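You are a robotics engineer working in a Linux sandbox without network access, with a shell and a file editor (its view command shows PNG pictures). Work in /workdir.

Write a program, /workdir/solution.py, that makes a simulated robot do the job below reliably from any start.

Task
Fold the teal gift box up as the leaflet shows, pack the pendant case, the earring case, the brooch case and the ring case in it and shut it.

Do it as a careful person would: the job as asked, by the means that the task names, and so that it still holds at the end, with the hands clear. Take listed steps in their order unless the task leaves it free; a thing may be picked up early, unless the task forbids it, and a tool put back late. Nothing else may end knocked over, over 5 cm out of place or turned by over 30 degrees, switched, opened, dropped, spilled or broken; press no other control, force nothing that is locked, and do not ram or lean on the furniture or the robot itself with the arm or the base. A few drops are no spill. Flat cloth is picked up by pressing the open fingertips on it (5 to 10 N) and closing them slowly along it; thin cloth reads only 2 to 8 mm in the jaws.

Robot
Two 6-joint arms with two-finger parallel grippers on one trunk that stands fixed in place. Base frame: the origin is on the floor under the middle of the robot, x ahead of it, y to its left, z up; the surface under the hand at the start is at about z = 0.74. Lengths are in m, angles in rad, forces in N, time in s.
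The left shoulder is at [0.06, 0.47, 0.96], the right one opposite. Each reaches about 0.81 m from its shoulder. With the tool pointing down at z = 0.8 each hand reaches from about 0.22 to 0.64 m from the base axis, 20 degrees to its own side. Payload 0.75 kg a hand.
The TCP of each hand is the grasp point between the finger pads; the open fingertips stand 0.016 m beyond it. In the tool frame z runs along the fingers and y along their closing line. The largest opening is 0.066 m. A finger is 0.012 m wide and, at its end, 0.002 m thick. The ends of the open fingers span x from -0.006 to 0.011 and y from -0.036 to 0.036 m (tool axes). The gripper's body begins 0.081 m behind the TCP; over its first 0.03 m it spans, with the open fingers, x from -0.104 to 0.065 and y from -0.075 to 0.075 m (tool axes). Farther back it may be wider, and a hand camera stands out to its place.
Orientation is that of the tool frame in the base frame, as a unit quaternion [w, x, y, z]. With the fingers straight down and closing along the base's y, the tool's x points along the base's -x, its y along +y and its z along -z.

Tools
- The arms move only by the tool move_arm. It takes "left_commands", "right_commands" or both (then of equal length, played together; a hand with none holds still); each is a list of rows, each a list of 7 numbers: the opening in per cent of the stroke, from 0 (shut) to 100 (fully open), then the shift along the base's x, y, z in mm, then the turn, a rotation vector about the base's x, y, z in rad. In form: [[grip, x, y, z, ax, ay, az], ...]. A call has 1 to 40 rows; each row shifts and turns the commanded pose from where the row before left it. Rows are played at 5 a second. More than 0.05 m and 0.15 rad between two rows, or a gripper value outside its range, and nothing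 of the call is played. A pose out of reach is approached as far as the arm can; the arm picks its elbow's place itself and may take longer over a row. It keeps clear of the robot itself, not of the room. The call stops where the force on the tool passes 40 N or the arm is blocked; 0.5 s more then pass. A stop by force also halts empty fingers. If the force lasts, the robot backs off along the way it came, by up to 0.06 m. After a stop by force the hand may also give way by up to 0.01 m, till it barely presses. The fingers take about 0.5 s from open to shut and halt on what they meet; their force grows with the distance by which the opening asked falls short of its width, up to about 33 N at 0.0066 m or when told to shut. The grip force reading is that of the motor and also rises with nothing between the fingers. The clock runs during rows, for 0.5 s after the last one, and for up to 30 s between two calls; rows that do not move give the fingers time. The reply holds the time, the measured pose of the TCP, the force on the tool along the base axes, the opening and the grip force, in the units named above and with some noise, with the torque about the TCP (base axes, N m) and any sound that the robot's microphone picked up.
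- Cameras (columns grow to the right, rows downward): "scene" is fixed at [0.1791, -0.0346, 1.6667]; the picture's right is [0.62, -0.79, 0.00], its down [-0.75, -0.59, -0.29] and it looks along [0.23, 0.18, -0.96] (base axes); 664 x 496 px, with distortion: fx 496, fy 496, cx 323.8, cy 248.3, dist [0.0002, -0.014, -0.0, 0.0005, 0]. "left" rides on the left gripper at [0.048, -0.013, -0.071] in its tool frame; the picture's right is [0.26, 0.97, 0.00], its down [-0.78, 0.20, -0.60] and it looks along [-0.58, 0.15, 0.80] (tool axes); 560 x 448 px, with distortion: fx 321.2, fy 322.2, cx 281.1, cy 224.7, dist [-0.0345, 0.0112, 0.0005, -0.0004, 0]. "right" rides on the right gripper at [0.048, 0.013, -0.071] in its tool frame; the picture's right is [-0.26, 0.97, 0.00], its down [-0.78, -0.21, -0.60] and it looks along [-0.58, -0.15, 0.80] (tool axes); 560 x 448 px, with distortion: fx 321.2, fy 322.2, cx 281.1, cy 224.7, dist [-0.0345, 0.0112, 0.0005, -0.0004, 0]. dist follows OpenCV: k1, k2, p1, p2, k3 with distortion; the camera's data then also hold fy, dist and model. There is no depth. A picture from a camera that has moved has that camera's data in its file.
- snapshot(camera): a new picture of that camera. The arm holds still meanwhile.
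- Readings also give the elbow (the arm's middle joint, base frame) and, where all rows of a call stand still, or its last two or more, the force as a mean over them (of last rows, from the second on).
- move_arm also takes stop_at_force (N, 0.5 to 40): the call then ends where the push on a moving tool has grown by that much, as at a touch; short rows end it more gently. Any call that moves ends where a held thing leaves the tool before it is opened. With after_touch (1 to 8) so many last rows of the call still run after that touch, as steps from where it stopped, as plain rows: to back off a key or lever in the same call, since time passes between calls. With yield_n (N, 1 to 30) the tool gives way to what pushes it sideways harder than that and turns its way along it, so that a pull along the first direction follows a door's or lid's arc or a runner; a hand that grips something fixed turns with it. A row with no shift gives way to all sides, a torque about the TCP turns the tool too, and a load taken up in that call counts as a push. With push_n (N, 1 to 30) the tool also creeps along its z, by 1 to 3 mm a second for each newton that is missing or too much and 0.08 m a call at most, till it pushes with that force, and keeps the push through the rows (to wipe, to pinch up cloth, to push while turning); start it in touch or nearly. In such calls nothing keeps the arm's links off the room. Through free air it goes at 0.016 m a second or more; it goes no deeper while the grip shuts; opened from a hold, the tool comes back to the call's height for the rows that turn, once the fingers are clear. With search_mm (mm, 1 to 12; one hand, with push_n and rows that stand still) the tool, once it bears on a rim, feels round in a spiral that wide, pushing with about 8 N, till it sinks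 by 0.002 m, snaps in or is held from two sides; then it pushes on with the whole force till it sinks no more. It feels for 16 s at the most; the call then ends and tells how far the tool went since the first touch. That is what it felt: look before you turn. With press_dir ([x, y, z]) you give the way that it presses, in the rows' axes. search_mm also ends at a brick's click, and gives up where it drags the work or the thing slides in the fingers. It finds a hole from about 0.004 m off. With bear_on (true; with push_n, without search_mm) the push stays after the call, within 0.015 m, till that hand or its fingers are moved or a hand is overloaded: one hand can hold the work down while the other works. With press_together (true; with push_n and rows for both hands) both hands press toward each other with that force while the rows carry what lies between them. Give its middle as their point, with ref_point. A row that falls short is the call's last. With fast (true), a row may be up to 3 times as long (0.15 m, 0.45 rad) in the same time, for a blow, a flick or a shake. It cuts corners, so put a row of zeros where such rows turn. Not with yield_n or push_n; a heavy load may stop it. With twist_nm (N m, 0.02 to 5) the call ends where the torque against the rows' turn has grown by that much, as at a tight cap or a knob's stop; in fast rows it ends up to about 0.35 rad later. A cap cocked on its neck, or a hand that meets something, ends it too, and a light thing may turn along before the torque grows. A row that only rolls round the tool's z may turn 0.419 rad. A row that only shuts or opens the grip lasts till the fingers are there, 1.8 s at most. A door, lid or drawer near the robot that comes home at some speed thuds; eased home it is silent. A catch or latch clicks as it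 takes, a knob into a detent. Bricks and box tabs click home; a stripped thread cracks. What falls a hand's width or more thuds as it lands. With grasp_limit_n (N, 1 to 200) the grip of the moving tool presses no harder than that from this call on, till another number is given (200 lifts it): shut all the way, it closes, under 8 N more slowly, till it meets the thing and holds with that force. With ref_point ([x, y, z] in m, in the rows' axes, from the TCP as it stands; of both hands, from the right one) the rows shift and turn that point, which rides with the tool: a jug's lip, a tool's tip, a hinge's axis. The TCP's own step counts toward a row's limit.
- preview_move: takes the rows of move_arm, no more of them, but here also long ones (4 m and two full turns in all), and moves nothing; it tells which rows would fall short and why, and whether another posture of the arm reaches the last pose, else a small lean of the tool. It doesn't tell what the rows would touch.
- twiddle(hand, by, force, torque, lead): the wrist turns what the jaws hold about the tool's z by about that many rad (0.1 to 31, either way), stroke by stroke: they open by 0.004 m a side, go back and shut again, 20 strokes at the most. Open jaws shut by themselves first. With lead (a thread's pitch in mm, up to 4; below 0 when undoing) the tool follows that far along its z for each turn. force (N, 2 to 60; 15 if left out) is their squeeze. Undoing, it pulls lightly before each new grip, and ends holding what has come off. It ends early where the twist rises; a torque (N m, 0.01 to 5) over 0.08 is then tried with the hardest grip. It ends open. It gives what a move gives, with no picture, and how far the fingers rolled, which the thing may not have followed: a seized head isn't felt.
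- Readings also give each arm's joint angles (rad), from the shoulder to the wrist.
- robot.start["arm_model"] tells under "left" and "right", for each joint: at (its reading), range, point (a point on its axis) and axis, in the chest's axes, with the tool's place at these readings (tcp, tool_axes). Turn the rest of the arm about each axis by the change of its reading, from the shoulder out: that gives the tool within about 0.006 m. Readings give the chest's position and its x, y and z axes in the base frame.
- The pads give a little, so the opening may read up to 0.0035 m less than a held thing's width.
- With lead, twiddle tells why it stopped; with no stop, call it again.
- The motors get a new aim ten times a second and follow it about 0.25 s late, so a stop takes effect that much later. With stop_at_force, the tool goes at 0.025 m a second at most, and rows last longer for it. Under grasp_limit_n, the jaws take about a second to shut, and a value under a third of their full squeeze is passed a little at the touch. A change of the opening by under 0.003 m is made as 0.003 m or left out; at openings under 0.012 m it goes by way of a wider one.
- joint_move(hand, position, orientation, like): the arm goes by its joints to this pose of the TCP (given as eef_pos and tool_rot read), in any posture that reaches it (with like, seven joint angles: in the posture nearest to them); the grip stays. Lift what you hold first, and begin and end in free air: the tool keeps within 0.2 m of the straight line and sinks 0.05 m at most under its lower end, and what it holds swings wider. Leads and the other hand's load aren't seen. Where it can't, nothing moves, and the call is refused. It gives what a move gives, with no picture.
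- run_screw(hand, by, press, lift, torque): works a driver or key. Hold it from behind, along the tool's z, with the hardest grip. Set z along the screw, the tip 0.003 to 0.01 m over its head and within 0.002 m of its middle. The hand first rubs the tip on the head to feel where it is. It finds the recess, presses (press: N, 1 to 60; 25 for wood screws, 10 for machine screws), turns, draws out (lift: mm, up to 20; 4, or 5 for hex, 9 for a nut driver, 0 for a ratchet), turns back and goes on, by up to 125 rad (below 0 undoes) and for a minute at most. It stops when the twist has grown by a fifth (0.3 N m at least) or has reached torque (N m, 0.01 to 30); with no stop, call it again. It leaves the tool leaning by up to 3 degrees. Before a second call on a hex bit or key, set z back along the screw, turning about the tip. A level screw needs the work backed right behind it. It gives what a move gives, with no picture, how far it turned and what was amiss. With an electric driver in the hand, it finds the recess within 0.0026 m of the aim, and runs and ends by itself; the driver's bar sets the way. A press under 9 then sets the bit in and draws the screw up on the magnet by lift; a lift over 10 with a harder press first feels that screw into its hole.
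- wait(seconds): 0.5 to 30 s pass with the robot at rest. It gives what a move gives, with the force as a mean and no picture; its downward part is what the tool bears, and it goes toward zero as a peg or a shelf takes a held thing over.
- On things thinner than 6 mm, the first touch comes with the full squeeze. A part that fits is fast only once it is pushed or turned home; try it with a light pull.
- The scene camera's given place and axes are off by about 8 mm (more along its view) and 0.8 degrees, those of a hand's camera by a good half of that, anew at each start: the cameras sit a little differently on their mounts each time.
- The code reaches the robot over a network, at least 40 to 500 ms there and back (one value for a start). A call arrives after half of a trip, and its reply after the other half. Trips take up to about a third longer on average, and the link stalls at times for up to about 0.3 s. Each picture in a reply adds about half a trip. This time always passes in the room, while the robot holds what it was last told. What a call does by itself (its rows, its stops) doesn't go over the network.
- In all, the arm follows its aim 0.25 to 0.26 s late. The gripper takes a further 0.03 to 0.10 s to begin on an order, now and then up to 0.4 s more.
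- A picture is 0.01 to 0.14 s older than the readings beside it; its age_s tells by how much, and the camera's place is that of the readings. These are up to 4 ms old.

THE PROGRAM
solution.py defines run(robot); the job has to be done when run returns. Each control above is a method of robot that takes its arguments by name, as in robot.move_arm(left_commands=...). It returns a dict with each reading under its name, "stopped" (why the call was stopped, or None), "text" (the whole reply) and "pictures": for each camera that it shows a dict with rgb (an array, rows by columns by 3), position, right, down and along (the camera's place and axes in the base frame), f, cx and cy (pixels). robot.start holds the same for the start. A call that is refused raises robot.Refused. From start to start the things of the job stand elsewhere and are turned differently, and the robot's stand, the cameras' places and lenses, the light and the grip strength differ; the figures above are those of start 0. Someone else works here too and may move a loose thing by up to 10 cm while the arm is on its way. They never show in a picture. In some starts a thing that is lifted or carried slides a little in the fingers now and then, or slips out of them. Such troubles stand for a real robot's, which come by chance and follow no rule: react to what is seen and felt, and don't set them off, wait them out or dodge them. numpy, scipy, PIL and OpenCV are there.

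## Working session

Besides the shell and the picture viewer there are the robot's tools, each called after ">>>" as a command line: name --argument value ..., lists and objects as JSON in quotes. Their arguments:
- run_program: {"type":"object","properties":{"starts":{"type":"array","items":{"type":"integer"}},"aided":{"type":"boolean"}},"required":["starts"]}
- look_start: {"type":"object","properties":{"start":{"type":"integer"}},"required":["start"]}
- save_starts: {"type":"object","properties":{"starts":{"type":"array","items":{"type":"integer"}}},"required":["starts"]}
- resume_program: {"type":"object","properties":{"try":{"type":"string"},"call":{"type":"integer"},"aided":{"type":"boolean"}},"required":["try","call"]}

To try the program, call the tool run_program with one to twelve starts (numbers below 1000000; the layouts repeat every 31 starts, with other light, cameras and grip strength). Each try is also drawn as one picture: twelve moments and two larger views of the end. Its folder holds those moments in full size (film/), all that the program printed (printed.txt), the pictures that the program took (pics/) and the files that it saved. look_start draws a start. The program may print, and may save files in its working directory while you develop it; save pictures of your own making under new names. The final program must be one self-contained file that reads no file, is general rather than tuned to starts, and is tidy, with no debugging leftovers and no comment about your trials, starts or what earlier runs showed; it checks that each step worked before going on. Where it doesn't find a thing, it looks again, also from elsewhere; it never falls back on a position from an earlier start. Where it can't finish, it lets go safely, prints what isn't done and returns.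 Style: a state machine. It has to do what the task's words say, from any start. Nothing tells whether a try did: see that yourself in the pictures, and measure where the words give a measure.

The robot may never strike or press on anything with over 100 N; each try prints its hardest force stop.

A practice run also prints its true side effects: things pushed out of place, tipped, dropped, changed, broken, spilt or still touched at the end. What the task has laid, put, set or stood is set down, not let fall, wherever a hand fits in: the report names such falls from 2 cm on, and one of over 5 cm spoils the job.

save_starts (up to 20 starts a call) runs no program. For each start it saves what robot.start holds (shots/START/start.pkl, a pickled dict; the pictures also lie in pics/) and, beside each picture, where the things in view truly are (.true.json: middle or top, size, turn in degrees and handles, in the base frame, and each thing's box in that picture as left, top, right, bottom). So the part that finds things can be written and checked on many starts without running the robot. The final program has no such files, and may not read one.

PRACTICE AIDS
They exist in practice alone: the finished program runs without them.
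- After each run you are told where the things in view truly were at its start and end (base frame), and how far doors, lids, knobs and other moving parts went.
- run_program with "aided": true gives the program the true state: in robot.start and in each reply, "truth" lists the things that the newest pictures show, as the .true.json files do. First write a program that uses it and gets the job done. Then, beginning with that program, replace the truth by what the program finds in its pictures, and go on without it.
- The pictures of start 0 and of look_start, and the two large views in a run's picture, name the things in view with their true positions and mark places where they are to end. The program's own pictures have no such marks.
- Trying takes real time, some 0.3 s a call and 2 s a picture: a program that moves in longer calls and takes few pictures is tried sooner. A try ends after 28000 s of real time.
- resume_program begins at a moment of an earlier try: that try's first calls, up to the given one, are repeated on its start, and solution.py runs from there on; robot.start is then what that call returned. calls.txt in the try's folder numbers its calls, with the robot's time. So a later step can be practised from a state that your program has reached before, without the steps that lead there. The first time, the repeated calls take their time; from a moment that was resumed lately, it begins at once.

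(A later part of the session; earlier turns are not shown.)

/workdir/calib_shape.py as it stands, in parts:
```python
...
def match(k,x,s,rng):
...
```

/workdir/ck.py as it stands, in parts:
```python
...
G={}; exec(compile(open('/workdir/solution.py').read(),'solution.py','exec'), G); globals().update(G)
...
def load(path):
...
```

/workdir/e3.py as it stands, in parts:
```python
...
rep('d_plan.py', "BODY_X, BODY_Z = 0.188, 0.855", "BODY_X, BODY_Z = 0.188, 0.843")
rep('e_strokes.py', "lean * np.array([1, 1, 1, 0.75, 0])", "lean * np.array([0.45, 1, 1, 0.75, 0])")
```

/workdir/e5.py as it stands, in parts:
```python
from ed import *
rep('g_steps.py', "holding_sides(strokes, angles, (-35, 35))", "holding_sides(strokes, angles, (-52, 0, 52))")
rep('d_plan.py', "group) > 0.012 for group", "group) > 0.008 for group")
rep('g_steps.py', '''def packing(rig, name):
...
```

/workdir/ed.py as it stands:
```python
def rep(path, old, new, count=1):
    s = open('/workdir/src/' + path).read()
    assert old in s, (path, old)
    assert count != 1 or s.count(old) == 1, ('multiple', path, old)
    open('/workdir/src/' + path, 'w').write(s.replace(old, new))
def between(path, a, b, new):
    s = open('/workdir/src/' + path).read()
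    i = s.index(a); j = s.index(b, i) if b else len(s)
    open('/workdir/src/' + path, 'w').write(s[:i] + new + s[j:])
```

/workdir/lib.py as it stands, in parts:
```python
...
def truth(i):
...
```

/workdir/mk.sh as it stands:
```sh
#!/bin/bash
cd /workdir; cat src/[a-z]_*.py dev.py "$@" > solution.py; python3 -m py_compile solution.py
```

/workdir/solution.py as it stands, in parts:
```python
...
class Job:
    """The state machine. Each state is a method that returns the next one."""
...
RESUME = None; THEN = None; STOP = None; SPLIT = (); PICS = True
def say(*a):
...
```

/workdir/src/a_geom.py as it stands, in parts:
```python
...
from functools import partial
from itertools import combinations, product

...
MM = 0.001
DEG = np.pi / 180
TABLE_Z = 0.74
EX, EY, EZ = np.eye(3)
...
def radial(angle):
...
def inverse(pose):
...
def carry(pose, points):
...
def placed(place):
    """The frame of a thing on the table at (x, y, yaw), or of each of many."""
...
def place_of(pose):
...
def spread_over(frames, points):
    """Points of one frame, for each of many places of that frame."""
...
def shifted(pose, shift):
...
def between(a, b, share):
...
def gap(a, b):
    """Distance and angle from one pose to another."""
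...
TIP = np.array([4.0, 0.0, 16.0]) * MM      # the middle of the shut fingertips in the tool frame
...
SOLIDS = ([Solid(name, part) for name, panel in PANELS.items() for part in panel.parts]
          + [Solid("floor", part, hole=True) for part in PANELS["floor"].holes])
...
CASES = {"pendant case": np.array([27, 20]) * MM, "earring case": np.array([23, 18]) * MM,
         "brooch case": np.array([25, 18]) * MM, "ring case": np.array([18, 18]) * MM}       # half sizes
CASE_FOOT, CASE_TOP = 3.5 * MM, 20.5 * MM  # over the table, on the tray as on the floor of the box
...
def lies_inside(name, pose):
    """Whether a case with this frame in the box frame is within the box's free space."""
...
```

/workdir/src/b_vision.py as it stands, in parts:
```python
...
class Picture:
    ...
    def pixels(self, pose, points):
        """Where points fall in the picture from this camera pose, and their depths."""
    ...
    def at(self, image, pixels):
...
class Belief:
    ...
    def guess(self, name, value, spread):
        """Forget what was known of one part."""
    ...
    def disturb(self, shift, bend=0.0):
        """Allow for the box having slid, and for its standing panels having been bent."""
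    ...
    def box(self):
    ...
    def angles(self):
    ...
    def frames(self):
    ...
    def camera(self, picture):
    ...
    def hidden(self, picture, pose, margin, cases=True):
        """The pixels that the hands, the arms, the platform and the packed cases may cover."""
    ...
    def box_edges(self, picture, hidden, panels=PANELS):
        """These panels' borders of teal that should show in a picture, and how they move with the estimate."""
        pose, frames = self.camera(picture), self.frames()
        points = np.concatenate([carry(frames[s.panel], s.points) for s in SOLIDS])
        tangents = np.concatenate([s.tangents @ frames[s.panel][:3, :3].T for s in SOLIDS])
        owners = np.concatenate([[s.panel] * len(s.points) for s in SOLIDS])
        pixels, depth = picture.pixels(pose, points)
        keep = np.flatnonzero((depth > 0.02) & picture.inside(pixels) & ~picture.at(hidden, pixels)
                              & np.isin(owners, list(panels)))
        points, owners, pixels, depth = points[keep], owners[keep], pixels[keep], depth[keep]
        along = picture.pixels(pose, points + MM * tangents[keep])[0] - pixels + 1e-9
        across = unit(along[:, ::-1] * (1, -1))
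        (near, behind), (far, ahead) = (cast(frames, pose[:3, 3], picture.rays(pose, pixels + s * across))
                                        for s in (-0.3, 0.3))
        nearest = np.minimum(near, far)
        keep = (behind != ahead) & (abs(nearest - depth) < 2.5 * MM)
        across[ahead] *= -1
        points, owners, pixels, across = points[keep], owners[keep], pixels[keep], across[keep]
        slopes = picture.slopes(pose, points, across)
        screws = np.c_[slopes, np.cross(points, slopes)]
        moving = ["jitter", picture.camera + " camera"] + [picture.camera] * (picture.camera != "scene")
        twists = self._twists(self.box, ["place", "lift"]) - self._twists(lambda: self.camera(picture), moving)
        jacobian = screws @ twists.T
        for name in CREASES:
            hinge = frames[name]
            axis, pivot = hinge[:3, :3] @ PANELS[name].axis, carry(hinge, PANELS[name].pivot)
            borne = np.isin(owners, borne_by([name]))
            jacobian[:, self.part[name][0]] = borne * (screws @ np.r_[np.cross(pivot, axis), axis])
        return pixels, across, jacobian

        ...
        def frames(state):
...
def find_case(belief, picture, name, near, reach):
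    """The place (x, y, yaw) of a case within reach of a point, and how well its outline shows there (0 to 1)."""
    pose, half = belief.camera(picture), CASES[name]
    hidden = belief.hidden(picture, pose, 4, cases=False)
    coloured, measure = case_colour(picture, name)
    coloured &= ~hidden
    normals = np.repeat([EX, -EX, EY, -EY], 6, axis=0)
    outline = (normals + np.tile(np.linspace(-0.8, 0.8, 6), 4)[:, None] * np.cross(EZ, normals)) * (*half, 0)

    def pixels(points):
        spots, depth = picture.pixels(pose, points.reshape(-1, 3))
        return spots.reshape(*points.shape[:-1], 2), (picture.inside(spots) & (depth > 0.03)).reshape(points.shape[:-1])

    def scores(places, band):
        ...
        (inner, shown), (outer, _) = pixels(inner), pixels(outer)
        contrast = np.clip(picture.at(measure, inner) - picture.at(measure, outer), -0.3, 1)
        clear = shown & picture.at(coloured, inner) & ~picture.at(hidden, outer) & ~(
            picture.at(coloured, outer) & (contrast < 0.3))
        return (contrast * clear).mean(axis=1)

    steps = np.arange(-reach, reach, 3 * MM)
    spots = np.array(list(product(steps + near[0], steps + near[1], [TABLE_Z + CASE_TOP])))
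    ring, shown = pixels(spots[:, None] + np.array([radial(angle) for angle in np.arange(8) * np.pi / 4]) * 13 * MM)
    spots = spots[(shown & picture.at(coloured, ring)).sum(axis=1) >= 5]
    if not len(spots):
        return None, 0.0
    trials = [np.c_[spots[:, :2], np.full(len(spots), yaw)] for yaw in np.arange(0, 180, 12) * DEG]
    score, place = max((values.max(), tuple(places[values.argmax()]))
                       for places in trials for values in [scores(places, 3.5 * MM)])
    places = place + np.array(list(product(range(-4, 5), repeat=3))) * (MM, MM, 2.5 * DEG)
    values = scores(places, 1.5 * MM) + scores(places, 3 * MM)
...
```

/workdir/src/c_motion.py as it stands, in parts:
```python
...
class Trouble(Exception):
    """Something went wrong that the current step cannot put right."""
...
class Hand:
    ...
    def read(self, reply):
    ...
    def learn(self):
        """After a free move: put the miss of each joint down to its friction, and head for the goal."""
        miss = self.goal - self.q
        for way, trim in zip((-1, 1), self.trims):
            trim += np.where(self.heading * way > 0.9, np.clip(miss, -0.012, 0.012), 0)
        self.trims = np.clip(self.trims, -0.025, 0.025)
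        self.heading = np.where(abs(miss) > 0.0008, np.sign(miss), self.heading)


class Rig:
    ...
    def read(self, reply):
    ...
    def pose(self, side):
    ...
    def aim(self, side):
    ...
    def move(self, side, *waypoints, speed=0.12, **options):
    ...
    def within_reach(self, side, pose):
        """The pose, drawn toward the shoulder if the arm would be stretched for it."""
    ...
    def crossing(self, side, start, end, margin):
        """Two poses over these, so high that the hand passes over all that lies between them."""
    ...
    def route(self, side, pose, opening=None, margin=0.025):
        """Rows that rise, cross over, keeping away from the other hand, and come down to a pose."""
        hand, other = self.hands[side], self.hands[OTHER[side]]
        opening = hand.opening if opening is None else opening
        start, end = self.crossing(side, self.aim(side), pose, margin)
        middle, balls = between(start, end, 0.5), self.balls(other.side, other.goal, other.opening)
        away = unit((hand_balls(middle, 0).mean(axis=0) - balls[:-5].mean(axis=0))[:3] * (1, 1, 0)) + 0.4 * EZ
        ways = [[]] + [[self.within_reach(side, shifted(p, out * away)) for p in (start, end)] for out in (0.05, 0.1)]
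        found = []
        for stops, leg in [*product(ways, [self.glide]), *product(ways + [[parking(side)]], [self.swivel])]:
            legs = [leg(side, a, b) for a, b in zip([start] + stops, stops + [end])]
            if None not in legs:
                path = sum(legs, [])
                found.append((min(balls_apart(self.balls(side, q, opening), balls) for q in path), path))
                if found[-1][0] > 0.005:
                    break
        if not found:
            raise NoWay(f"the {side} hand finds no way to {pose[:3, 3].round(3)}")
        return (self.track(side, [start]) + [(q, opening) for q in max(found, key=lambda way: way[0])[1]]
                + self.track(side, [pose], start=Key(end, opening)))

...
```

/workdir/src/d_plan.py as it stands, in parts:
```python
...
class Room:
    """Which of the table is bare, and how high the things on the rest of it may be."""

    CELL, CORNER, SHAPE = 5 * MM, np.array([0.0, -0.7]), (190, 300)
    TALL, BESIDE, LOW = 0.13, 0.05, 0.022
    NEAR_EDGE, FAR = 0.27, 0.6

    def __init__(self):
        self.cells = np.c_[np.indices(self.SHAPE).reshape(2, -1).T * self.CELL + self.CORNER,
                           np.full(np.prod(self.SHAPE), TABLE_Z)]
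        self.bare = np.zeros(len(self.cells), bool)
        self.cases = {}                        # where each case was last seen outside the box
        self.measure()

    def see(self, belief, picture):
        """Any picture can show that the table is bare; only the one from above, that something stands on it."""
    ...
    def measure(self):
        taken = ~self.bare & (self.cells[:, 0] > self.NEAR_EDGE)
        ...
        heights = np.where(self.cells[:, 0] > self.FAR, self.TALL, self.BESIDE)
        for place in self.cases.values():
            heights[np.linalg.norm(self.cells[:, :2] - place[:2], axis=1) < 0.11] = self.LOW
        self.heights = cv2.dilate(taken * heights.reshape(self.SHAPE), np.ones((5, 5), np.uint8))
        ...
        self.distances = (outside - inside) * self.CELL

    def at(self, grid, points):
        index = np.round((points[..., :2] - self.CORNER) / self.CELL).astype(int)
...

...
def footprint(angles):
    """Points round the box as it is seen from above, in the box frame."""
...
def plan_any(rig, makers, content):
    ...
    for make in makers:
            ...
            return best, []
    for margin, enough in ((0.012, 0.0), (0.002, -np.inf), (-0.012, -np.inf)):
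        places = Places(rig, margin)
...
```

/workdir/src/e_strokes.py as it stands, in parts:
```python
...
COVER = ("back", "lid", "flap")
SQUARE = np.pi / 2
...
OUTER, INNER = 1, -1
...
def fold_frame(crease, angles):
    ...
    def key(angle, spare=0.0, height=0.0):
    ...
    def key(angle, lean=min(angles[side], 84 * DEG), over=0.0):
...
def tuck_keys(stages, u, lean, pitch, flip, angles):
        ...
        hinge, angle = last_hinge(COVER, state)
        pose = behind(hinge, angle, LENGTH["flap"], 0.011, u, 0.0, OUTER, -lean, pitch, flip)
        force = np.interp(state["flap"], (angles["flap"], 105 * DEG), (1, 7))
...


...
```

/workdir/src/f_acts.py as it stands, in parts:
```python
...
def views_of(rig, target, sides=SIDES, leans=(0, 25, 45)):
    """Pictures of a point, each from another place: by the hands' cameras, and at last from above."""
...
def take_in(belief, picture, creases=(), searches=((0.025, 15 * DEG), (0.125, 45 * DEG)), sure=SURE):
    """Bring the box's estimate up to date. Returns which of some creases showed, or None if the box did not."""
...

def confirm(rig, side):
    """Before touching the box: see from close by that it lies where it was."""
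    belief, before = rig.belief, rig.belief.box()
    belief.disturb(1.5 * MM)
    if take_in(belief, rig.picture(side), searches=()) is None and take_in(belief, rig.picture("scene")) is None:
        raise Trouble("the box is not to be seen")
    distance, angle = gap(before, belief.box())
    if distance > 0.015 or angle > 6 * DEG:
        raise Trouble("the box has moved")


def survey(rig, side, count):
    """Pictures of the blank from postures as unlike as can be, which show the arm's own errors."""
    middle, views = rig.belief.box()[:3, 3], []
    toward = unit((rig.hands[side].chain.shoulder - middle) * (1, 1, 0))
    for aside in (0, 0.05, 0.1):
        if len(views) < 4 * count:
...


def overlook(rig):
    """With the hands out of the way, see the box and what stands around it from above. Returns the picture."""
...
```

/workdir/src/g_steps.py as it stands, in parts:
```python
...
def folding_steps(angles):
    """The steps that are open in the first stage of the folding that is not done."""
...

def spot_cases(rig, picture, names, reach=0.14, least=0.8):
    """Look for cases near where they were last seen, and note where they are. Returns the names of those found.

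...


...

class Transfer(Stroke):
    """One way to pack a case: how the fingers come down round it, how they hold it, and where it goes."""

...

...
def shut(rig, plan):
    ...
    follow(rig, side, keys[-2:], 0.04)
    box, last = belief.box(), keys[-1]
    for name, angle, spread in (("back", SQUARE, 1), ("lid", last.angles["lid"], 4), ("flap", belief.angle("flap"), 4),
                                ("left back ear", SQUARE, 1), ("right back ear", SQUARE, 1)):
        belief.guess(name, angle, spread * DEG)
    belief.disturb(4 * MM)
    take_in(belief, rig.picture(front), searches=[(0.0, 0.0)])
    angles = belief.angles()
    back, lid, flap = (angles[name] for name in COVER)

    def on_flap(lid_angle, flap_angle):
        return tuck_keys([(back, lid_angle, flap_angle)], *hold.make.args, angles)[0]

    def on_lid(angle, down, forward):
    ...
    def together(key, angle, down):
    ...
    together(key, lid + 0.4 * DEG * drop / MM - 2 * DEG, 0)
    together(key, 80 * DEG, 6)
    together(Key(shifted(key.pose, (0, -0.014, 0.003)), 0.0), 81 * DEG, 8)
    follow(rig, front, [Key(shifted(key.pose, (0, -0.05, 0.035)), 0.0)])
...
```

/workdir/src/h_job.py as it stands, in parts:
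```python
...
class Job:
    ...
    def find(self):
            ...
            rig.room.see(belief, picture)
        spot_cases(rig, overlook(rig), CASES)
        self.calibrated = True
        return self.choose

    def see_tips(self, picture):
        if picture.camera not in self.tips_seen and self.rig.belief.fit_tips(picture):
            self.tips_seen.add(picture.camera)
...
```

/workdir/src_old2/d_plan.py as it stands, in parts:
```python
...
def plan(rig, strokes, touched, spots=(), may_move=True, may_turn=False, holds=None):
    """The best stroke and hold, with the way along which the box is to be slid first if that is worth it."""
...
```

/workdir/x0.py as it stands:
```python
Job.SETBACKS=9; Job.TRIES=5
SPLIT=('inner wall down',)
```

View /workdir/v1.png

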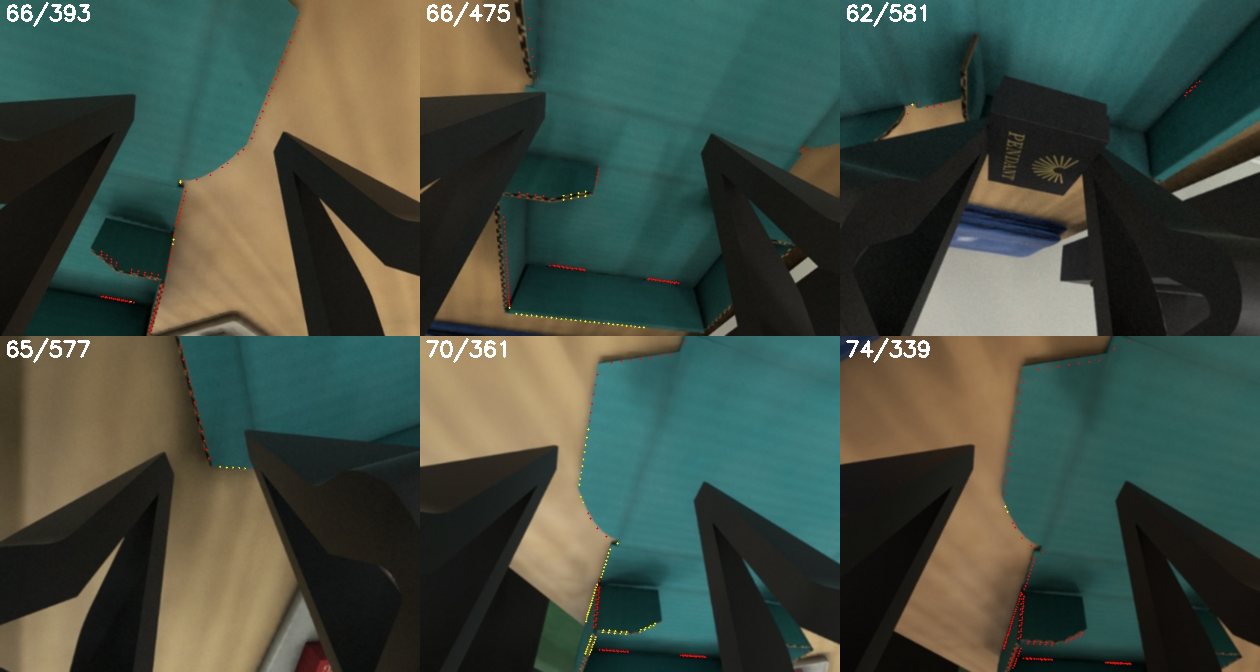

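```bash
cd /workdir; rm -rf src_old5; cp -r src src_old5; python3 - <<'E'
from ed import rep, between
# trims
rep('c_motion.py','self.trims = np.clip(self.trims, -0.025, 0.025)','self.trims = np.clip(self.trims, -0.018, 0.018)')
rep('c_motion.py','''        opening = hand.opening if opening is None else opening
        start, end = self.crossing(''','''        opening, hand.trims = hand.opening if opening is None else opening, np.zeros((2, 6))
        start, end = self.crossing(''')
# slots
rep('b_vision.py','''        pose, frames = self.camera(picture), self.frames()
        points = np.concatenate([carry(frames[s.panel], s.points) for s in SOLIDS])
        tangents = np.concatenate([s.tangents @ frames[s.panel][:3, :3].T for s in SOLIDS])
        owners = np.concatenate([[s.panel] * len(s.points) for s in SOLIDS])
''','''        pose, frames = self.camera(picture), self.frames()
        solids = [s for s in SOLIDS if s.teal[0] or not self.locked]       # the latched wall covers the slots
        points = np.concatenate([carry(frames[s.panel], s.points) for s in solids])
        tangents = np.concatenate([s.tangents @ frames[s.panel][:3, :3].T for s in solids])
        owners = np.concatenate([[s.panel] * len(s.points) for s in solids])
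''')
rep('b_vision.py','''    hidden = belief.hidden(picture, pose, 4, cases=False)
''','''    hidden = belief.hidden(picture, pose, 4, cases=False)
    others = [(belief.box() @ at)[:2, 3] for other, at in belief.packed.items() if other != name]
''')
rep('b_vision.py','''    ring, shown = pixels(spots[:, None]''','''    spots = spots[(cdist(spots[:, :2], np.reshape(others, (-1, 2))) > 0.025).all(axis=1)]
    ring, shown = pixels(spots[:, None]''')
# confirm
between('f_acts.py','def confirm(','def survey(','''def confirm(rig, side):
    """Before touching the box: see from close by, or else from a little higher, that it lies where it was."""
    belief, before, here = rig.belief, rig.belief.box(), rig.aim(side)
    belief.disturb(1.5 * MM)
    if take_in(belief, rig.picture(side), searches=()) is None:
        with suppress(NoWay):
            rig.move(side, rig.within_reach(side, shifted(here, 0.08 * EZ)))
        if take_in(belief, rig.picture(side), searches=()) is None and take_in(belief, rig.picture("scene")) is None:
            raise Trouble("the box is not to be seen")
    distance, angle = gap(before, belief.box())
    if distance > 0.015 or angle > 6 * DEG:
        raise Trouble("the box has moved")
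    rig.move(side, here)


''')
# tray
rep('d_plan.py','''    NEAR_EDGE, FAR = 0.27, 0.6
''','''    NEAR_EDGE, FAR = 0.27, 0.6
    TRAY = 0.072                               # how far the tray reaches from a case on it
''')
rep('d_plan.py','''        self.cases = {}                        # where each case was last seen outside the box
''','''        self.cases = {}                        # where each case was last seen outside the box
        self.hints = {}                        # where something like a case showed, but not well enough
''')
between('d_plan.py','        for place in self.cases.values():\n            heights','    def at(self, grid','''        from_cases = cdist(self.cells[:, :2], np.reshape([*self.cases.values()], (-1, 3))[:, :2]).min(axis=1, initial=1)
        heights[from_cases < 0.11] = self.LOW
        self.heights = cv2.dilate(taken * heights.reshape(self.SHAPE), np.ones((5, 5), np.uint8))
        outside, inside = (cv2.distanceTransform(mask, cv2.DIST_L2, 5) for mask in (1 - taken, taken))
        self.distances = np.minimum((outside - inside) * self.CELL, from_cases.reshape(self.SHAPE) - self.TRAY)

''')
rep('d_plan.py','((0.012, 0.0), (0.002, -np.inf), (-0.012, -np.inf))','((0.01, 0.0), (0.0, -np.inf), (-0.012, -np.inf), (-0.025, -np.inf))')
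# cases
between('g_steps.py','def spot_cases(','class Transfer(','''AHEAD = np.array([0.4, -0.12])             # where to look for a case first when none has been seen


def spot_cases(rig, picture, names, reach=0.14, least=0.8, near=None):
    """Look for cases near a point, or where they were last seen, and note where they are. Returns those found.

    A case that is right where it was need only show with the least score.
    """
    belief, room, found = rig.belief, rig.room, []
    for name in names:
        last = place_of(belief.box() @ belief.packed[name]) if name in belief.packed else room.cases.get(name)
        area = (near, reach) if near is not None else (AHEAD, 0.36) if last is None else (last, reach)
        place, score = find_case(belief, picture, name, *area)
        moved = np.linalg.norm((place - last)[:2]) if score and last is not None else 1.0
        if score > np.interp(moved, (0.006, 0.025), (least, 0.88)):
            period = SQUARE if CASES[name][0] == CASES[name][1] else np.pi
            place[2] -= 0 if last is None else period * np.round((place[2] - last[2]) / period)
            in_box = inverse(belief.box()) @ placed(place)
            belief.packed.pop(name, None)
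            if lies_inside(name, in_box):
                belief.packed[name] = in_box
            else:
                room.cases[name] = place
            found.append(name)
        elif score > 0.3:
            room.hints[name] = place
    room.measure()
    return found


def locate(rig, name):
    """Find a case: from above, or with the hands' cameras at one likely spot after another."""
    room, visited = rig.room, []
    loose = [other for other in CASES if other not in rig.belief.packed]
    room.hints.clear()
    if name in spot_cases(rig, overlook(rig), loose):
        return
    for _ in range(8):
        spots = [room.cases.get(name), room.hints.get(name), *room.cases.values(), AHEAD, rig.belief["place"],
                 *(AHEAD + 0.15 * radial(angle)[:2] for angle in np.arange(4) * SQUARE)]
        spots = [spot[:2] for spot in spots if spot is not None]
        near = max(spots, key=lambda spot: min([0.04] + [np.linalg.norm(spot - other) for other in visited]))
        visited.append(near)
        for picture in islice(views_of(rig, np.r_[near, TABLE_Z + CASE_TOP], ("right", "left"), (0, 25)), 2):
            if name in spot_cases(rig, picture, loose, 0.2, 0.7, near):
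                return
    raise Trouble(f"the {name} is not to be seen")


''')
rep('a_geom.py','from itertools import combinations, product','from itertools import combinations, islice, product')
rep('h_job.py','''        spot_cases(rig, overlook(rig), CASES)
        self.calibrated = True
''','''        spot_cases(rig, overlook(rig), CASES)
        self.calibrated = True
        for name in CASES:
            if name not in rig.room.cases:
                locate(rig, name)
''')
# shut
rep('e_strokes.py','LENGTH["flap"], 0.011, u','LENGTH["flap"], 0.013, u')
between('g_steps.py','    box, last = belief.box(), keys[-1]\n','    belief.disturb(4 * MM)\n    take_in','''    box, last = belief.box(), keys[-1]

    def felt():
        """The lid's angle, by how far the finger on it stands above the last key."""
        finger = TIP + INNER * plan.stroke.make.args[-1] * last.opening / 2 * EY
        above = (carry(rig.pose(side), finger) - carry(box @ last.pose, finger))[2]
        return last.angles["lid"] - above / 0.062

    for name, angle, spread in (("back", SQUARE, 1), ("lid", felt(), 3), ("flap", belief.angle("flap"), 4),
                                ("left back ear", SQUARE, 1), ("right back ear", SQUARE, 1)):
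        belief.guess(name, angle, spread * DEG)
''')
rep('g_steps.py','''    back, lid, flap = (angles[name] for name in COVER)
''','''    back, lid, flap, bias = *(angles[name] for name in COVER), angles["lid"] - felt()
''')
rep('g_steps.py','''    together(key, 80 * DEG, 6)
''','''    for force in (6, 10, 14):
        together(key, 80 * DEG, force)
        if felt() + bias > 73 * DEG:
            break
''')
E
sed -n '/^def shut(/,/^def seating/p' src/g_steps.py; cat t77.py; cat ck.py
```

```text
def shut(rig, plan):
    """One hand brings the lid over; the other holds the box meanwhile, then folds the flap in behind the front wall."""
    belief, side, front, hold = rig.belief, plan.side, OTHER[plan.side], plan.holds[0]
    press(rig, front, hold, 22.0)
    keys = plan.stroke.make(belief.angles())[:-1]
    rig.travel(side, belief.box() @ keys[0].pose, keys[0].opening)
    follow(rig, side, keys[1:-2])
    follow(rig, front, [Key(shifted(hold.poses[0], np.array(way) * MM), 0.0) for way in (0, (0, -8, 8), (0, -40, 35))])
    follow(rig, side, keys[-2:], 0.04)
    box, last = belief.box(), keys[-1]

    def felt():
        """The lid's angle, by how far the finger on it stands above the last key."""
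        finger = TIP + INNER * plan.stroke.make.args[-1] * last.opening / 2 * EY
        above = (carry(rig.pose(side), finger) - carry(box @ last.pose, finger))[2]
        return last.angles["lid"] - above / 0.062

    for name, angle, spread in (("back", SQUARE, 1), ("lid", felt(), 3), ("flap", belief.angle("flap"), 4),
                                ("left back ear", SQUARE, 1), ("right back ear", SQUARE, 1)):
        belief.guess(name, angle, spread * DEG)
    belief.disturb(4 * MM)
    take_in(belief, rig.picture(front), searches=[(0.0, 0.0)])
    angles = belief.angles()
    back, lid, flap, bias = *(angles[name] for name in COVER), angles["lid"] - felt()

    def on_flap(lid_angle, flap_angle):
        return tuck_keys([(back, lid_angle, flap_angle)], *hold.make.args, angles)[0]

    def on_lid(angle, down, forward):
        key = lowered(last, angle + last.angles["lid"] - lid, np.array([0, -forward, -down]))
        return Key(box @ key.pose, key.opening, box[:3, :3] @ key.push)

    def together(key, angle, down):
        rig.move_both({front: on_box(rig, [key]), side: [on_lid(angle, down, key.push[1])]}, 0.025)

    key, out = on_flap(lid, flap), panel_frames(np.eye(4), angles)["flap"][:3, :3] @ -EZ
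    follow(rig, front, [Key(shifted(key.pose, way), 0.0) for way in (0.012 * out - 0.02 * EY, 0.006 * out)], 0.06)
    rig.settle(front)
    for i, stage in enumerate(np.linspace((lid, flap), (lid + 3 * DEG, 115 * DEG), 6)):
        key = on_flap(*stage)
        together(key, *((lid, 4) if i < 2 else (lid - 1.5 * DEG, 0)))
    drop = carry(key.pose, TIP)[2] - 48 * MM
    key = key._replace(pose=shifted(key.pose, (0, -0.15 * drop, -drop)), push=key.push - 1.5 * EZ)
    together(key, lid + 0.4 * DEG * drop / MM - 2 * DEG, 0)
    for force in (6, 10, 14):
        together(key, 80 * DEG, force)
        if felt() + bias > 73 * DEG:
            break
    together(Key(shifted(key.pose, (0, -0.014, 0.003)), 0.0), 81 * DEG, 8)
    follow(rig, front, [Key(shifted(key.pose, (0, -0.05, 0.035)), 0.0)])
    expect(belief, back=88 * DEG, lid=93 * DEG, flap=87 * DEG)
    rig.lid_pressed = not rig.move(side, on_lid(88 * DEG, 12, 3), on_lid(93 * DEG, 15, 3), speed=0.02)
    rig.move(side, rig.aim(side), shifted(rig.aim(side), box[:3, :3] @ (0, 0.003, 0.008)), speed=0.02)
    rig.back_off(side, 0.05)
    belief.disturb(4 * MM)


def seating(angles):
from ck import *
ims=[]
for a in sys.argv[1:]:
    run,n=a.split(':'); job=load('%s/ck_%s.pkl'%(run,n)); rig=job.rig; t=time.time()
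    steps=job.open_steps() if not run.endswith('x') else None
    plan,way=G['_plan_any'](rig,steps,0.05)
    im=np.ascontiguousarray(drawmap(job,None,[placed(w) for w in way[::2]+way[-1:]])); 
    tr=rig.robot.truth['order tray']; sz=np.array(tr['size'][:2])/2
    pts=carry(placed(np.r_[tr['centre'][:2],tr['yaw']*DEG]),np.array([[1,1,0],[1,-1,0],[-1,-1,0],[-1,1,0]])*np.r_[sz,0])
    q=(pts[:,:2]-Room.CORNER)/Room.CELL*3; px=np.c_[300*3-1-q[:,1]-90,190*3-1-q[:,0]-90].round().astype(np.int32)
    cv2.polylines(im,[px],True,(0,160,0),2)
    rim=spread_over(placed(np.array(way)),footprint(rig.belief.angles())) if way else None
    print(a,plan.task.name,'%.2f'%plan.score,tr['size'],None if rim is None else (rig.room.at(rig.room.distances,rim).min(axis=1)*1000).round(),'%.0fs'%(time.time()-t))
    ims.append(im)
while len(ims)%3: ims.append(ims[0]*0)
cv2.imwrite('v1.png',np.concatenate([np.concatenate(ims[i:i+3],axis=1) for i in range(0,len(ims),3)]))
import sys, pickle, numpy as np, cv2, time
G={}; exec(compile(open('/workdir/solution.py').read(),'solution.py','exec'), G); globals().update(G)
import lib
class R0:
    def __init__(s): s.start = lib.start(0); s.n = 0; s.truth = {}; s.Refused = RuntimeError
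def load(path):
    job = Job(R0()); G['restore'](job, '/workdir/runs/' + path if not path.startswith('/') else path); G['JOB'][:] = [job]; return job
def drawmap(job, places=None, extra=()):
    rig = job.rig; room = rig.room; k = 3
    im = np.full(room.SHAPE + (3,), 255, np.uint8); im[~room.bare.reshape(room.SHAPE)] = 200
    im[room.distances < 0] = (120, 120, 120); im[room.heights > 0.1] //= 2
    im = cv2.resize(im, None, fx=k, fy=k, interpolation=cv2.INTER_NEAREST)
    def px(p): q = (np.asarray(p)[..., :2] - room.CORNER) / room.CELL * k; return np.round(q[..., ::-1]).astype(np.int32)
    def box(B, col):
        fr = panel_frames(B, rig.belief.angles())
        for s in SOLIDS: cv2.polylines(im, [px(carry(fr[s.panel], s.vertices[:len(s.corners)]))], True, col, 1)
    if places is not None:
        for b in places.boxes: cv2.circle(im, tuple(px(b[:3, 3]).tolist()), 2, (0, 160, 255), -1)
    box(rig.belief.box(), (128, 128, 0))
    for B in extra: box(B, (0, 0, 255))
    for n, p in room.cases.items(): cv2.circle(im, tuple(px(p).tolist()), 8, (0, 0, 200), 1)
    cv2.line(im, tuple(px(np.array([BODY_X, -1])).tolist()), tuple(px(np.array([BODY_X, 1])).tolist()), (255, 0, 0), 1)
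    return im[::-1, ::-1][90:-60, 90:-270]
```

```bash
cd /workdir; python3 - <<'E'
from ed import rep, between
between('g_steps.py','    def felt():','    for name, angle, spread in (("back", SQUARE, 1)','''    def felt():
        """The lid's angle, by where the finger on it has got to."""
        finger = TIP + INNER * plan.stroke.make.args[-1] * last.opening / 2 * EY
        now, meant = (carry(inverse(box @ fold_frame("lid", last.angles)) @ pose, finger)
                      for pose in (rig.pose(side), box @ last.pose))
        return last.angles["lid"] + np.arctan2(now[1], now[0]) - np.arctan2(meant[1], meant[0])

''')
E
cat > t79.py <<'E'
import re,glob,sys,collections
import numpy as np
S=collections.defaultdict(list)
for d in sorted(glob.glob('runs/08[1-9]_*')+glob.glob('runs/09*')):
    try: L=open(d+'/log.txt').read().split('\n')
    except: continue
    for l in L:
        m=re.match(r'\s*(\d+)\s+case (\w) (\w+) (\S+) \[(.*?)\] \(\[(.*?)\]',l)
        if m:
            p=np.array(m[5].split(),float); t=np.array(m[6].split(','),float)*1000
            hit=np.linalg.norm(p[:2]-t[:2])<22
            S[m[3],'scene' if m[2]=='s' else 'hand',hit].append(float(m[4]))
for k in sorted(S): v=np.array(S[k]); print(k,len(v),np.percentile(v,[0,10,25,50,75,90,100]).round(2))
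E
python3 t79.py; ./mk.sh x0.py; python3 t74.py 084_start62 084_start67 084_start66 084_start68 2>&1 | cut -c1-200 | head -30
```

```text
('broo', 'hand', np.False_) 5 [0.49 0.53 0.6  0.62 0.83 0.88 0.92]
('broo', 'hand', np.True_) 77 [0.58 0.77 1.   1.   1.   1.   1.  ]
('broo', 'scene', np.False_) 50 [0.19 0.42 0.59 0.62 0.68 0.73 0.81]
('broo', 'scene', np.True_) 94 [0.72 1.   1.   1.   1.   1.   1.  ]
('earr', 'hand', np.True_) 92 [0.58 0.75 0.84 1.   1.   1.   1.  ]
('earr', 'scene', np.False_) 2 [0.33 0.36 0.42 0.5  0.59 0.64 0.67]
('earr', 'scene', np.True_) 95 [0.16 0.71 0.82 0.92 0.96 0.98 1.  ]
('pend', 'hand', np.False_) 11 [0.24 0.26 0.26 0.27 0.29 0.31 0.37]
('pend', 'hand', np.True_) 128 [0.26 0.42 0.51 0.83 0.99 1.   1.  ]
('pend', 'scene', np.False_) 9 [0.08 0.09 0.09 0.09 0.5  0.54 0.71]
('pend', 'scene', np.True_) 71 [0.22 0.51 0.82 1.   1.   1.   1.  ]
('ring', 'hand', np.True_) 50 [0.74 0.87 1.   1.   1.   1.   1.  ]
('ring', 'scene', np.True_) 122 [0.38 0.9  0.96 0.99 1.   1.   1.  ]
084_start62 0-3 [406. -35. -24.] []
084_start62 157-182 [440. -49. -39.] [(166, 'fold the right front ear in  )] 4 [366.  239.3  -5.6]'), (175, 'fold the right front ear in  ')]
084_start62 402-473 [473. -67. -55.] [(449, 'fold the left wing up right  ] 14 [463.3 173.2  88. ]'), (458, 'fold the left wing up right  ')]
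084_start62 475-568 [479. -71. -58.] [(527, 'raise the back wall left 0.0 ] 13 [320.3 190.5 277.3]'), (536, 'raise the back wall left 0.2 ')]
084_start62 616-617 [475. -72. -57.] [(599, 'pack the pendant case left 0 ')]
084_start62 651-652 [465. -79. -56.] [(630, 'pack the pendant case left 0 [] 1 [331.2 206.8 266.8]'), (643, 'pack the pendant case left 0 ')]
084_start62 752-753 [455. -96. -55.] [(744, 'pack the brooch case left 0. ')]
084_start62 775-776 [ 453. -100.  -54.] [(767, 'pack the brooch case left 0. ')]
084_start67 0-1 [418. -60.   0.] []
084_start67 181-209 [434. -72.  -4.] [(198, 'fold the right back ear in l )] 6 [362.2 188.1 -32.1]'), (207, 'fold the right back ear in l ')]
084_start67 672-718 [495. -85. -25.] [(668, 'shut the lid left 0.25 [0.0, )] 5 [356.3  92.4   3.7]'), (677, 'shut the lid left 0.34 [0.0, ')]
084_start66 0-1 [351. -32. -89.] []
084_start66 143-169 [358. -51. -86.] [(158, 'fold the right front ear in  )] 7 [336.7 211.4   1.8]'), (167, 'fold the left front ear in l ')]
084_start66 717-718 [357. -47. -87.] [(708, 'pack the earring case left 0 ')]
084_start68 0-1 [ 306. -101.    8.] []
084_start68 112-134 [ 302. -107.    7.] [(127, 'fold the left front ear in l 4 [ 311.2  151.7 -132. ]'), (129, 'fold the left front ear in l 4 [ 356.1  121.5 -132.1]')]
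084_start68 158-185 [ 301. -110.    6.] [(158, 'fold the right back ear in r 2 [ 382.3   93.9 -130.2]'), (167, 'fold the right front ear in  ')]
```

```bash
cd /workdir; python3 - <<'E'
from ed import rep, between
rep('g_steps.py','(0.006, 0.025), (least, 0.88)):','(0.006, 0.025), (least, 0.88 if picture.camera == "scene" else 0.75)):')
rep('g_steps.py','''    """Find a case: from above, or with the hands' cameras at one likely spot after another."""''','''    """Find a case: from above for a first try, else with the hands' cameras at one likely spot after another."""''')
rep('g_steps.py','''    if name in spot_cases(rig, overlook(rig), loose):
        return
    for _ in range(8):''','''    if name in spot_cases(rig, overlook(rig), loose) and not rig.tried[f"pack the {name}"]:
        return
    for _ in range(8):''')
E
./mk.sh x0.py; cat > t80.py <<'E'
from ck import *
for a in sys.argv[1:]:
    run,n=a.split(':'); job=load('%s/ck_%s.pkl'%(run,n)); rig=job.rig; t=time.time()
    angles=rig.belief.angles(); steps=folding_steps(angles) or [partial(shutting,angles)]
    tr=rig.robot.truth['order tray']
    try: plan,way=G['_plan_any'](rig,steps,0.05)
    except Trouble as e: print(a,e); continue
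    rim=spread_over(placed(np.array([rig.belief['place']]+way)),footprint(angles))
    loc=carry(inverse(placed(np.r_[tr['centre'][:2],tr['yaw']*DEG])),rim)[...,:2]; d=abs(loc)-0.09
    true=(np.linalg.norm(np.maximum(d,0),axis=-1)+np.minimum(d.max(axis=-1),0)).min(axis=1)
    print(a,len(rig.room.cases),plan.task.name,plan.side,'%.2f'%plan.score,'map',(rig.room.at(rig.room.distances,rim).min(axis=1)*1000).round().astype(int),'true',(true*1000).round().astype(int),'%.0fs'%(time.time()-t),flush=True)
E
for s in 62 66 67 68; do grep -B3 -E "PLAN.*\] [0-9]+ \[" runs/084_start$s/log.txt | grep "== choose" | awk -v s=$s '{printf "084_start%s:%s ", s, $1}'; echo; done
```

```text
084_start62:83 084_start62:134 084_start62:164 084_start62:194 084_start62:250 084_start62:261 084_start62:305 084_start62:391 084_start62:447 084_start62:494 084_start62:525 
084_start66:156 084_start66:255 084_start66:266 084_start66:288 084_start66:379 084_start66:443 084_start66:506 084_start66:534 
084_start67:65 084_start67:95 084_start67:196 084_start67:276 084_start67:368 084_start67:418 084_start67:449 084_start67:479 084_start67:509 084_start67:666 
084_start68:127 084_start68:156 084_start68:268 084_start68:421 084_start68:464 084_start68:475 084_start68:537 084_start68:675 
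```

```bash
cd /workdir; cat > x1.py <<'E'
Job.SETBACKS=3; Job.TRIES=2
SPLIT=('inner wall down',)
CANDS=[('084_start64',277),('084_start68',279),('084_start71',308),('084_start77',677)]
STOP=lambda job: sum(job.tries.values())>=1
_run=run
def run(robot):
    global RESUME
    for d,n in CANDS:
        c=[x for x in pickle.load(open('/workdir/runs/%s/calls.pkl'%d,'rb')) if x[0]<=n and 'left_eef_pos' in x[3]][-1]
        if abs(np.array(c[3]['left_eef_pos'])-robot.start['left_eef_pos']).max()<0.002: RESUME='/workdir/runs/%s/ck_%d.pkl'%(d,n)
    say('resume',RESUME); _run(robot)
E
./mk.sh x1.py; cp solution.py /tmp/sol_t80.py; sed -i 's#/workdir/solution.py#/workdir/solution.py#' ck.py; (OMP_NUM_THREADS=1 python3 t80.py 084_start62:164 084_start62:447 084_start62:525 084_start66:156 084_start67:196 084_start67:666 084_start68:127 084_start68:156 084_start62:83 084_start67:65 084_start67:95 084_start67:276 084_start67:418 084_start68:268 084_start68:675 084_start66:443 > t80.out 2>&1 &); sleep 5
```

```text
(no output)
```

>>> resume_program --try "084_start64" --call 277 --aided true

```text
start 64: the program ran to its end; ended at 828 s after 60 calls; force stops 0; side effects: none; picture: runs/085_start64/film.png
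truly, at the start (base frame, m): teal gift box middle [0.445, 0.179, 0.741], turned -28.0 degrees; pendant case middle [0.348, -0.122, 0.752], turned -72.0 degrees; teal gift box inside top [0.446, 0.18, 0.743], turned -28.0 degrees; earring case middle [0.368, -0.201, 0.752], turned -82.0 degrees; brooch case middle [0.426, -0.102, 0.752], turned -79.0 degrees; ring case middle [0.446, -0.182, 0.752], turned -68.0 degrees; teal gift box left side middle [0.351, 0.228, 0.741], turned to 0.0 degrees (shut 90.0, open 0.0); teal gift box left front ear middle [0.31, 0.15, 0.741], turned to -0.0 degrees (shut 90.0, open 0.0); teal gift box front wall middle [0.405, 0.102, 0.741], turned to -0.0 degrees (shut 90.0, open 0.0); order tray middle [0.397, -0.151, 0.744], turned -76.0 degrees; teal gift box wall top middle [0.394, 0.081, 0.741], turned to -0.0 degrees (shut 90.0, open 0.0); teal gift box inner wall middle [0.383, 0.061, 0.741], turned to 0.0 degrees (shut 90.0, open 0.0); teal gift box left back ear middle [0.391, 0.304, 0.741], turned to 0.0 degrees (shut 90.0, open 0.0); teal gift box back wall middle [0.485, 0.255, 0.741], turned to -0.0 degrees (shut 90.0, open 0.0); teal gift box right side middle [0.539, 0.129, 0.741], turned to 0.0 degrees (shut 90.0, open 0.0); teal gift box right front ear middle [0.498, 0.051, 0.741], turned to -0.0 degrees (shut 90.0, open 0.0)
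truly, at the end (base frame, m): teal gift box middle [0.347, 0.208, 0.741], turned -66.0 degrees; pendant case middle [0.348, -0.122, 0.752], turned -72.0 degrees; teal gift box inside top [0.349, 0.209, 0.743], turned -66.0 degrees; earring case middle [0.368, -0.201, 0.752], turned -82.0 degrees; brooch case middle [0.426, -0.102, 0.752], turned -79.0 degrees; ring case middle [0.446, -0.182, 0.752], turned -68.0 degrees; teal gift box wall top middle [0.289, 0.182, 0.782], turned to 82.0 degrees (shut 90.0, open 0.0); teal gift box inner wall middle [0.293, 0.183, 0.763], turned to 96.8 degrees (shut 90.0, open 0.0); teal gift box front wall middle [0.286, 0.18, 0.762], turned to 89.3 degrees (shut 90.0, open 0.0); teal gift box right side middle [0.383, 0.129, 0.762], turned to 88.5 degrees (shut 90.0, open 0.0); teal gift box right back ear middle [0.432, 0.176, 0.762], turned to 86.6 degrees (shut 90.0, open 0.0); teal gift box left side middle [0.311, 0.287, 0.762], turned to 88.7 degrees (shut 90.0, open 0.0); teal gift box left back ear middle [0.38, 0.293, 0.762], turned to 86.1 degrees (shut 90.0, open 0.0); teal gift box back wall middle [0.426, 0.244, 0.741], turned to 0.0 degrees (shut 90.0, open 0.0); polishing cloth middle [0.508, -0.397, 0.756], its own corners [[0.424, -0.363, 0.741], [0.404, -0.445, 0.742], [0.574, -0.395, 0.741], [0.545, -0.272, 0.741]], 32% lying open; teal gift box lid middle [0.5, 0.277, 0.742], turned to 0.2 degrees (shut 90.0, open 0.0)
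truly, parts that move: teal gift box left side turns from 90 (shut) to 0 (open) degrees: 0 at the start, 0 to 142.3 on the way, 88.7 at the end; teal gift box left front ear turns from 90 (shut) to 0 (open) degrees: -0 at the start, -12.6 to 150.3 on the way, 89.5 at the end; teal gift box front wall turns from 90 (shut) to 0 (open) degrees: -0 at the start, -3.1 to 91.8 on the way, 89.3 at the end; teal gift box wall top turns from 90 (shut) to 0 (open) degrees: -0 at the start, -0.3 to 82 on the way, 82 at the end; teal gift box inner wall turns from 90 (shut) to 0 (open) degrees: 0 at the start, -1.1 to 122.2 on the way, 96.8 at the end; teal gift box left back ear turns from 90 (shut) to 0 (open) degrees: 0 at the start, -13 to 150.9 on the way, 86.1 at the end; teal gift box back wall turns from 90 (shut) to 0 (open) degrees: -0 at the start, -0.6 to 0.8 on the way, 0 at the end; teal gift box right side turns from 90 (shut) to 0 (open) degrees: 0 at the start, 0 to 140 on the way, 88.5 at the end
```

```bash
cd /workdir; python3 t70.py 085 | cut -c1-250; W=140 ./L 277 320 085_start64 | sed -E 's/ T [0-9]+ [-0-9]+ 74[0-9]//; s/Ls.*//' | grep -E " h |grip|!|resume"; cat t80.out
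```

```text
085/64 277 l 0.16 0.0, 0.559, 0.524, 1.0 [95, -4, 41] from 34/12/44 34/12/44 57/15/55 78/20/71 82/24/82 90/23/83 92/23/85 91/20/98 90/31/109 90/44/116 91/52/122 ['8.1', '8.1', '8.4'] ck 2 
resume /workdir/runs/084_start64/ck_277.pkl
288 grip 18 r [92 0 25] miss [ 0.4 0.3 -0.4] F [ 3 -1 5] w 2.0 | y-116 t0 fr 34 top 12 in 44 
293 h [33, 15, 41] l [ -2 -139 47] miss [-2.3 -0.6 2. ] F [ 0 -4 1] w 48.1 | y-116 t0 fr 34 top 12 in 44 
294 h [54, 17, 56] l [ -4 -105 53] miss [-3.7 -0.9 0.9] F [-1 -5 3] w 47.8 | y-116 t0 fr 57 top 15 in 55 
295 h [76, 19, 70] l [ -3 -72 48] miss [-3.1 -2.1 -0.4] F [-1 -4 4] w 32.2 | y-116 t0 fr 78 top 20 in 71 
296 h [80, 22, 78] l [ -3 -66 41] miss [-3.2 -3.1 -1.1] F [ 1 -3 6] w 32.5 | y-116 t0 fr 82 top 24 in 82 
297 h [88, 22, 80] l [ -2 -57 38] miss [-2. -2.6 0. ] F [-1 -4 7] w 32.8 | y-116 t0 fr 90 top 23 in 83 
298 h [88, 22, 94] l [ -1 -55 36] miss [-1.3 -0. 4.2] F [-2 -7 13] w 33.3 | y-116 t0 fr 92 top 23 in 85 
299 h [88, 22, 108] l [ -1 -55 33] miss [-1.3 0.7 7.1] F [ -2 -10 18] w 30.7 | y-116 t0 fr 91 top 20 in 98 
300 h [88, 30, 117] l [ -1 -57 27] miss [-1.5 1.4 5.5] F [-1 -5 14] w 24.6 | y-116 t0 fr 90 top 31 in 109 
301 h [88, 47, 120] l [ -1 -60 23] miss [-1.2 1.8 4.9] F [ 2 -2 13] w 16.5 | y-116 t0 fr 90 top 44 in 116 
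302 h [88, 55, 122] l [ -2 -62 19] miss [-2.3 1.4 2.3] F [2 1 6] w 11.3 | y-116 t0 fr 91 top 52 in 122 
303 grip l [ -2 -63 18] miss [-2.2 0.4 1.4] F [2 0 7] w 8.1 | y-116 t0 fr 91 top 57 in 122 
304 grip l [ -3 -64 16] miss [-2.8 -0.3 0.1] F [1 3 4] w 13.9 | y-116 t1 fr 91 top 53 in 122 
305 grip l [ -3 -64 16] miss [-2.6 -0.7 -0.7] F [1 2 5] w 8.1 | y-116 t1 fr 91 top 57 in 122 
307 grip 200 r [87 -2 25] miss [-1.8 -0.2 -0.3] F [ 5 -2 -1] w 23.2 | y-116 t0 fr 91 top 59 in 120 
316 grip l [ -4 -67 12] miss [-3.8 -2.9 -4. ] F [ 0 -2 2] w 13.3 | y-115 t0 fr 89 top 71 in 104 
317 grip l [ -4 -67 12] miss [-4. -3.1 -4.1] F [0 0 4] w 8.4 | y-115 t0 fr 90 top 70 in 110 
 ! 319 move_arm ['heard: click, click']
319 grip l [ -4 -67 12] miss [-4.1 -3.3 -4.3] F [ 0 -1 1] w 13.3 | y-115 t1 fr 89 top 81 in 98 
320 grip l [ -4 -67 12] miss [-4.1 -3.5 -4.4] F [ 0 -1 2] w 8.4 | y-115 t0 fr 90 top 82 in 99 
084_start62:164 4 fold the right front ear in left 0.22 map [-10  -2  -7   2] true [ 2  6  3 25] 4s
084_start62:447 4 fold the left wing up left 0.04 map [16 42 64 82 84 64 47 28 21 17 12 14 17] true [ 70  93 104 109  97  77  60  45  48  35  52  53  56] 17s
084_start62:525 4 raise the back wall left -0.02 map [-13  -6   1  -3  -6  -1   5  17  32  46  43  31  19] true [88 71 41 34 22  4  6 22 34 43 50 55 57] 7s
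084_start66:156 4 fold the right front ear in left 0.20 map [ 40  23   4 -11  -5 -11  -4   1] true [53 37 22 14 10 12 19 26] 4s
084_start67:196 4 fold the right back ear in left 0.26 map [-4 12 22 27 31] true [24 44 49 51 46] 2s
084_start67:666 4 shut the lid left 0.25 map [12 14 19 12 11 19] true [12 13 34 30 29 34] 1s
084_start68:127 4 fold the left front ear in left 0.30 map [ 69  47  21  -2 -23] true [ 82  51  23   1 -14] 9s
084_start68:156 4 fold the right back ear in right 0.30 map [-20  -5] true [-7  4] 5s
084_start62:83 4 fold the right side up right 0.12 map [12 12] true [27 25] 5s
084_start67:65 4 fold the left side up left 0.15 map [64 70 55] true [109  94  79] 4s
084_start67:95 4 fold the right side up right 0.15 map [38 33 22] true [68 66 57] 5s
084_start67:276 4 fold the inner wall down right -0.10 map [ 2  3  4 13  9  2] true [47 46 48 54 49 47] 10s
084_start67:418 4 fold the left wing up left 0.10 map [-3  4 24 37 40 38 13] true [44 41 58 73 78 83 61] 20s
084_start68:268 4 fold the inner wall down left 0.17 map [-22 -14 -11] true [-5 -1  8] 5s
084_start68:675 4 fold the right wing up right 0.18 map [35 29 29 38 47 44 21] true [62 62 64 70 80 70 33] 24s
084_start66:443 4 fold the left wing up right 0.05 map [12 12 20 33 46 49 35 26 11 12 16 25 25 14] true [50 52 57 65 80 90 78 65 55 47 38 48 53 54] 19s
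```

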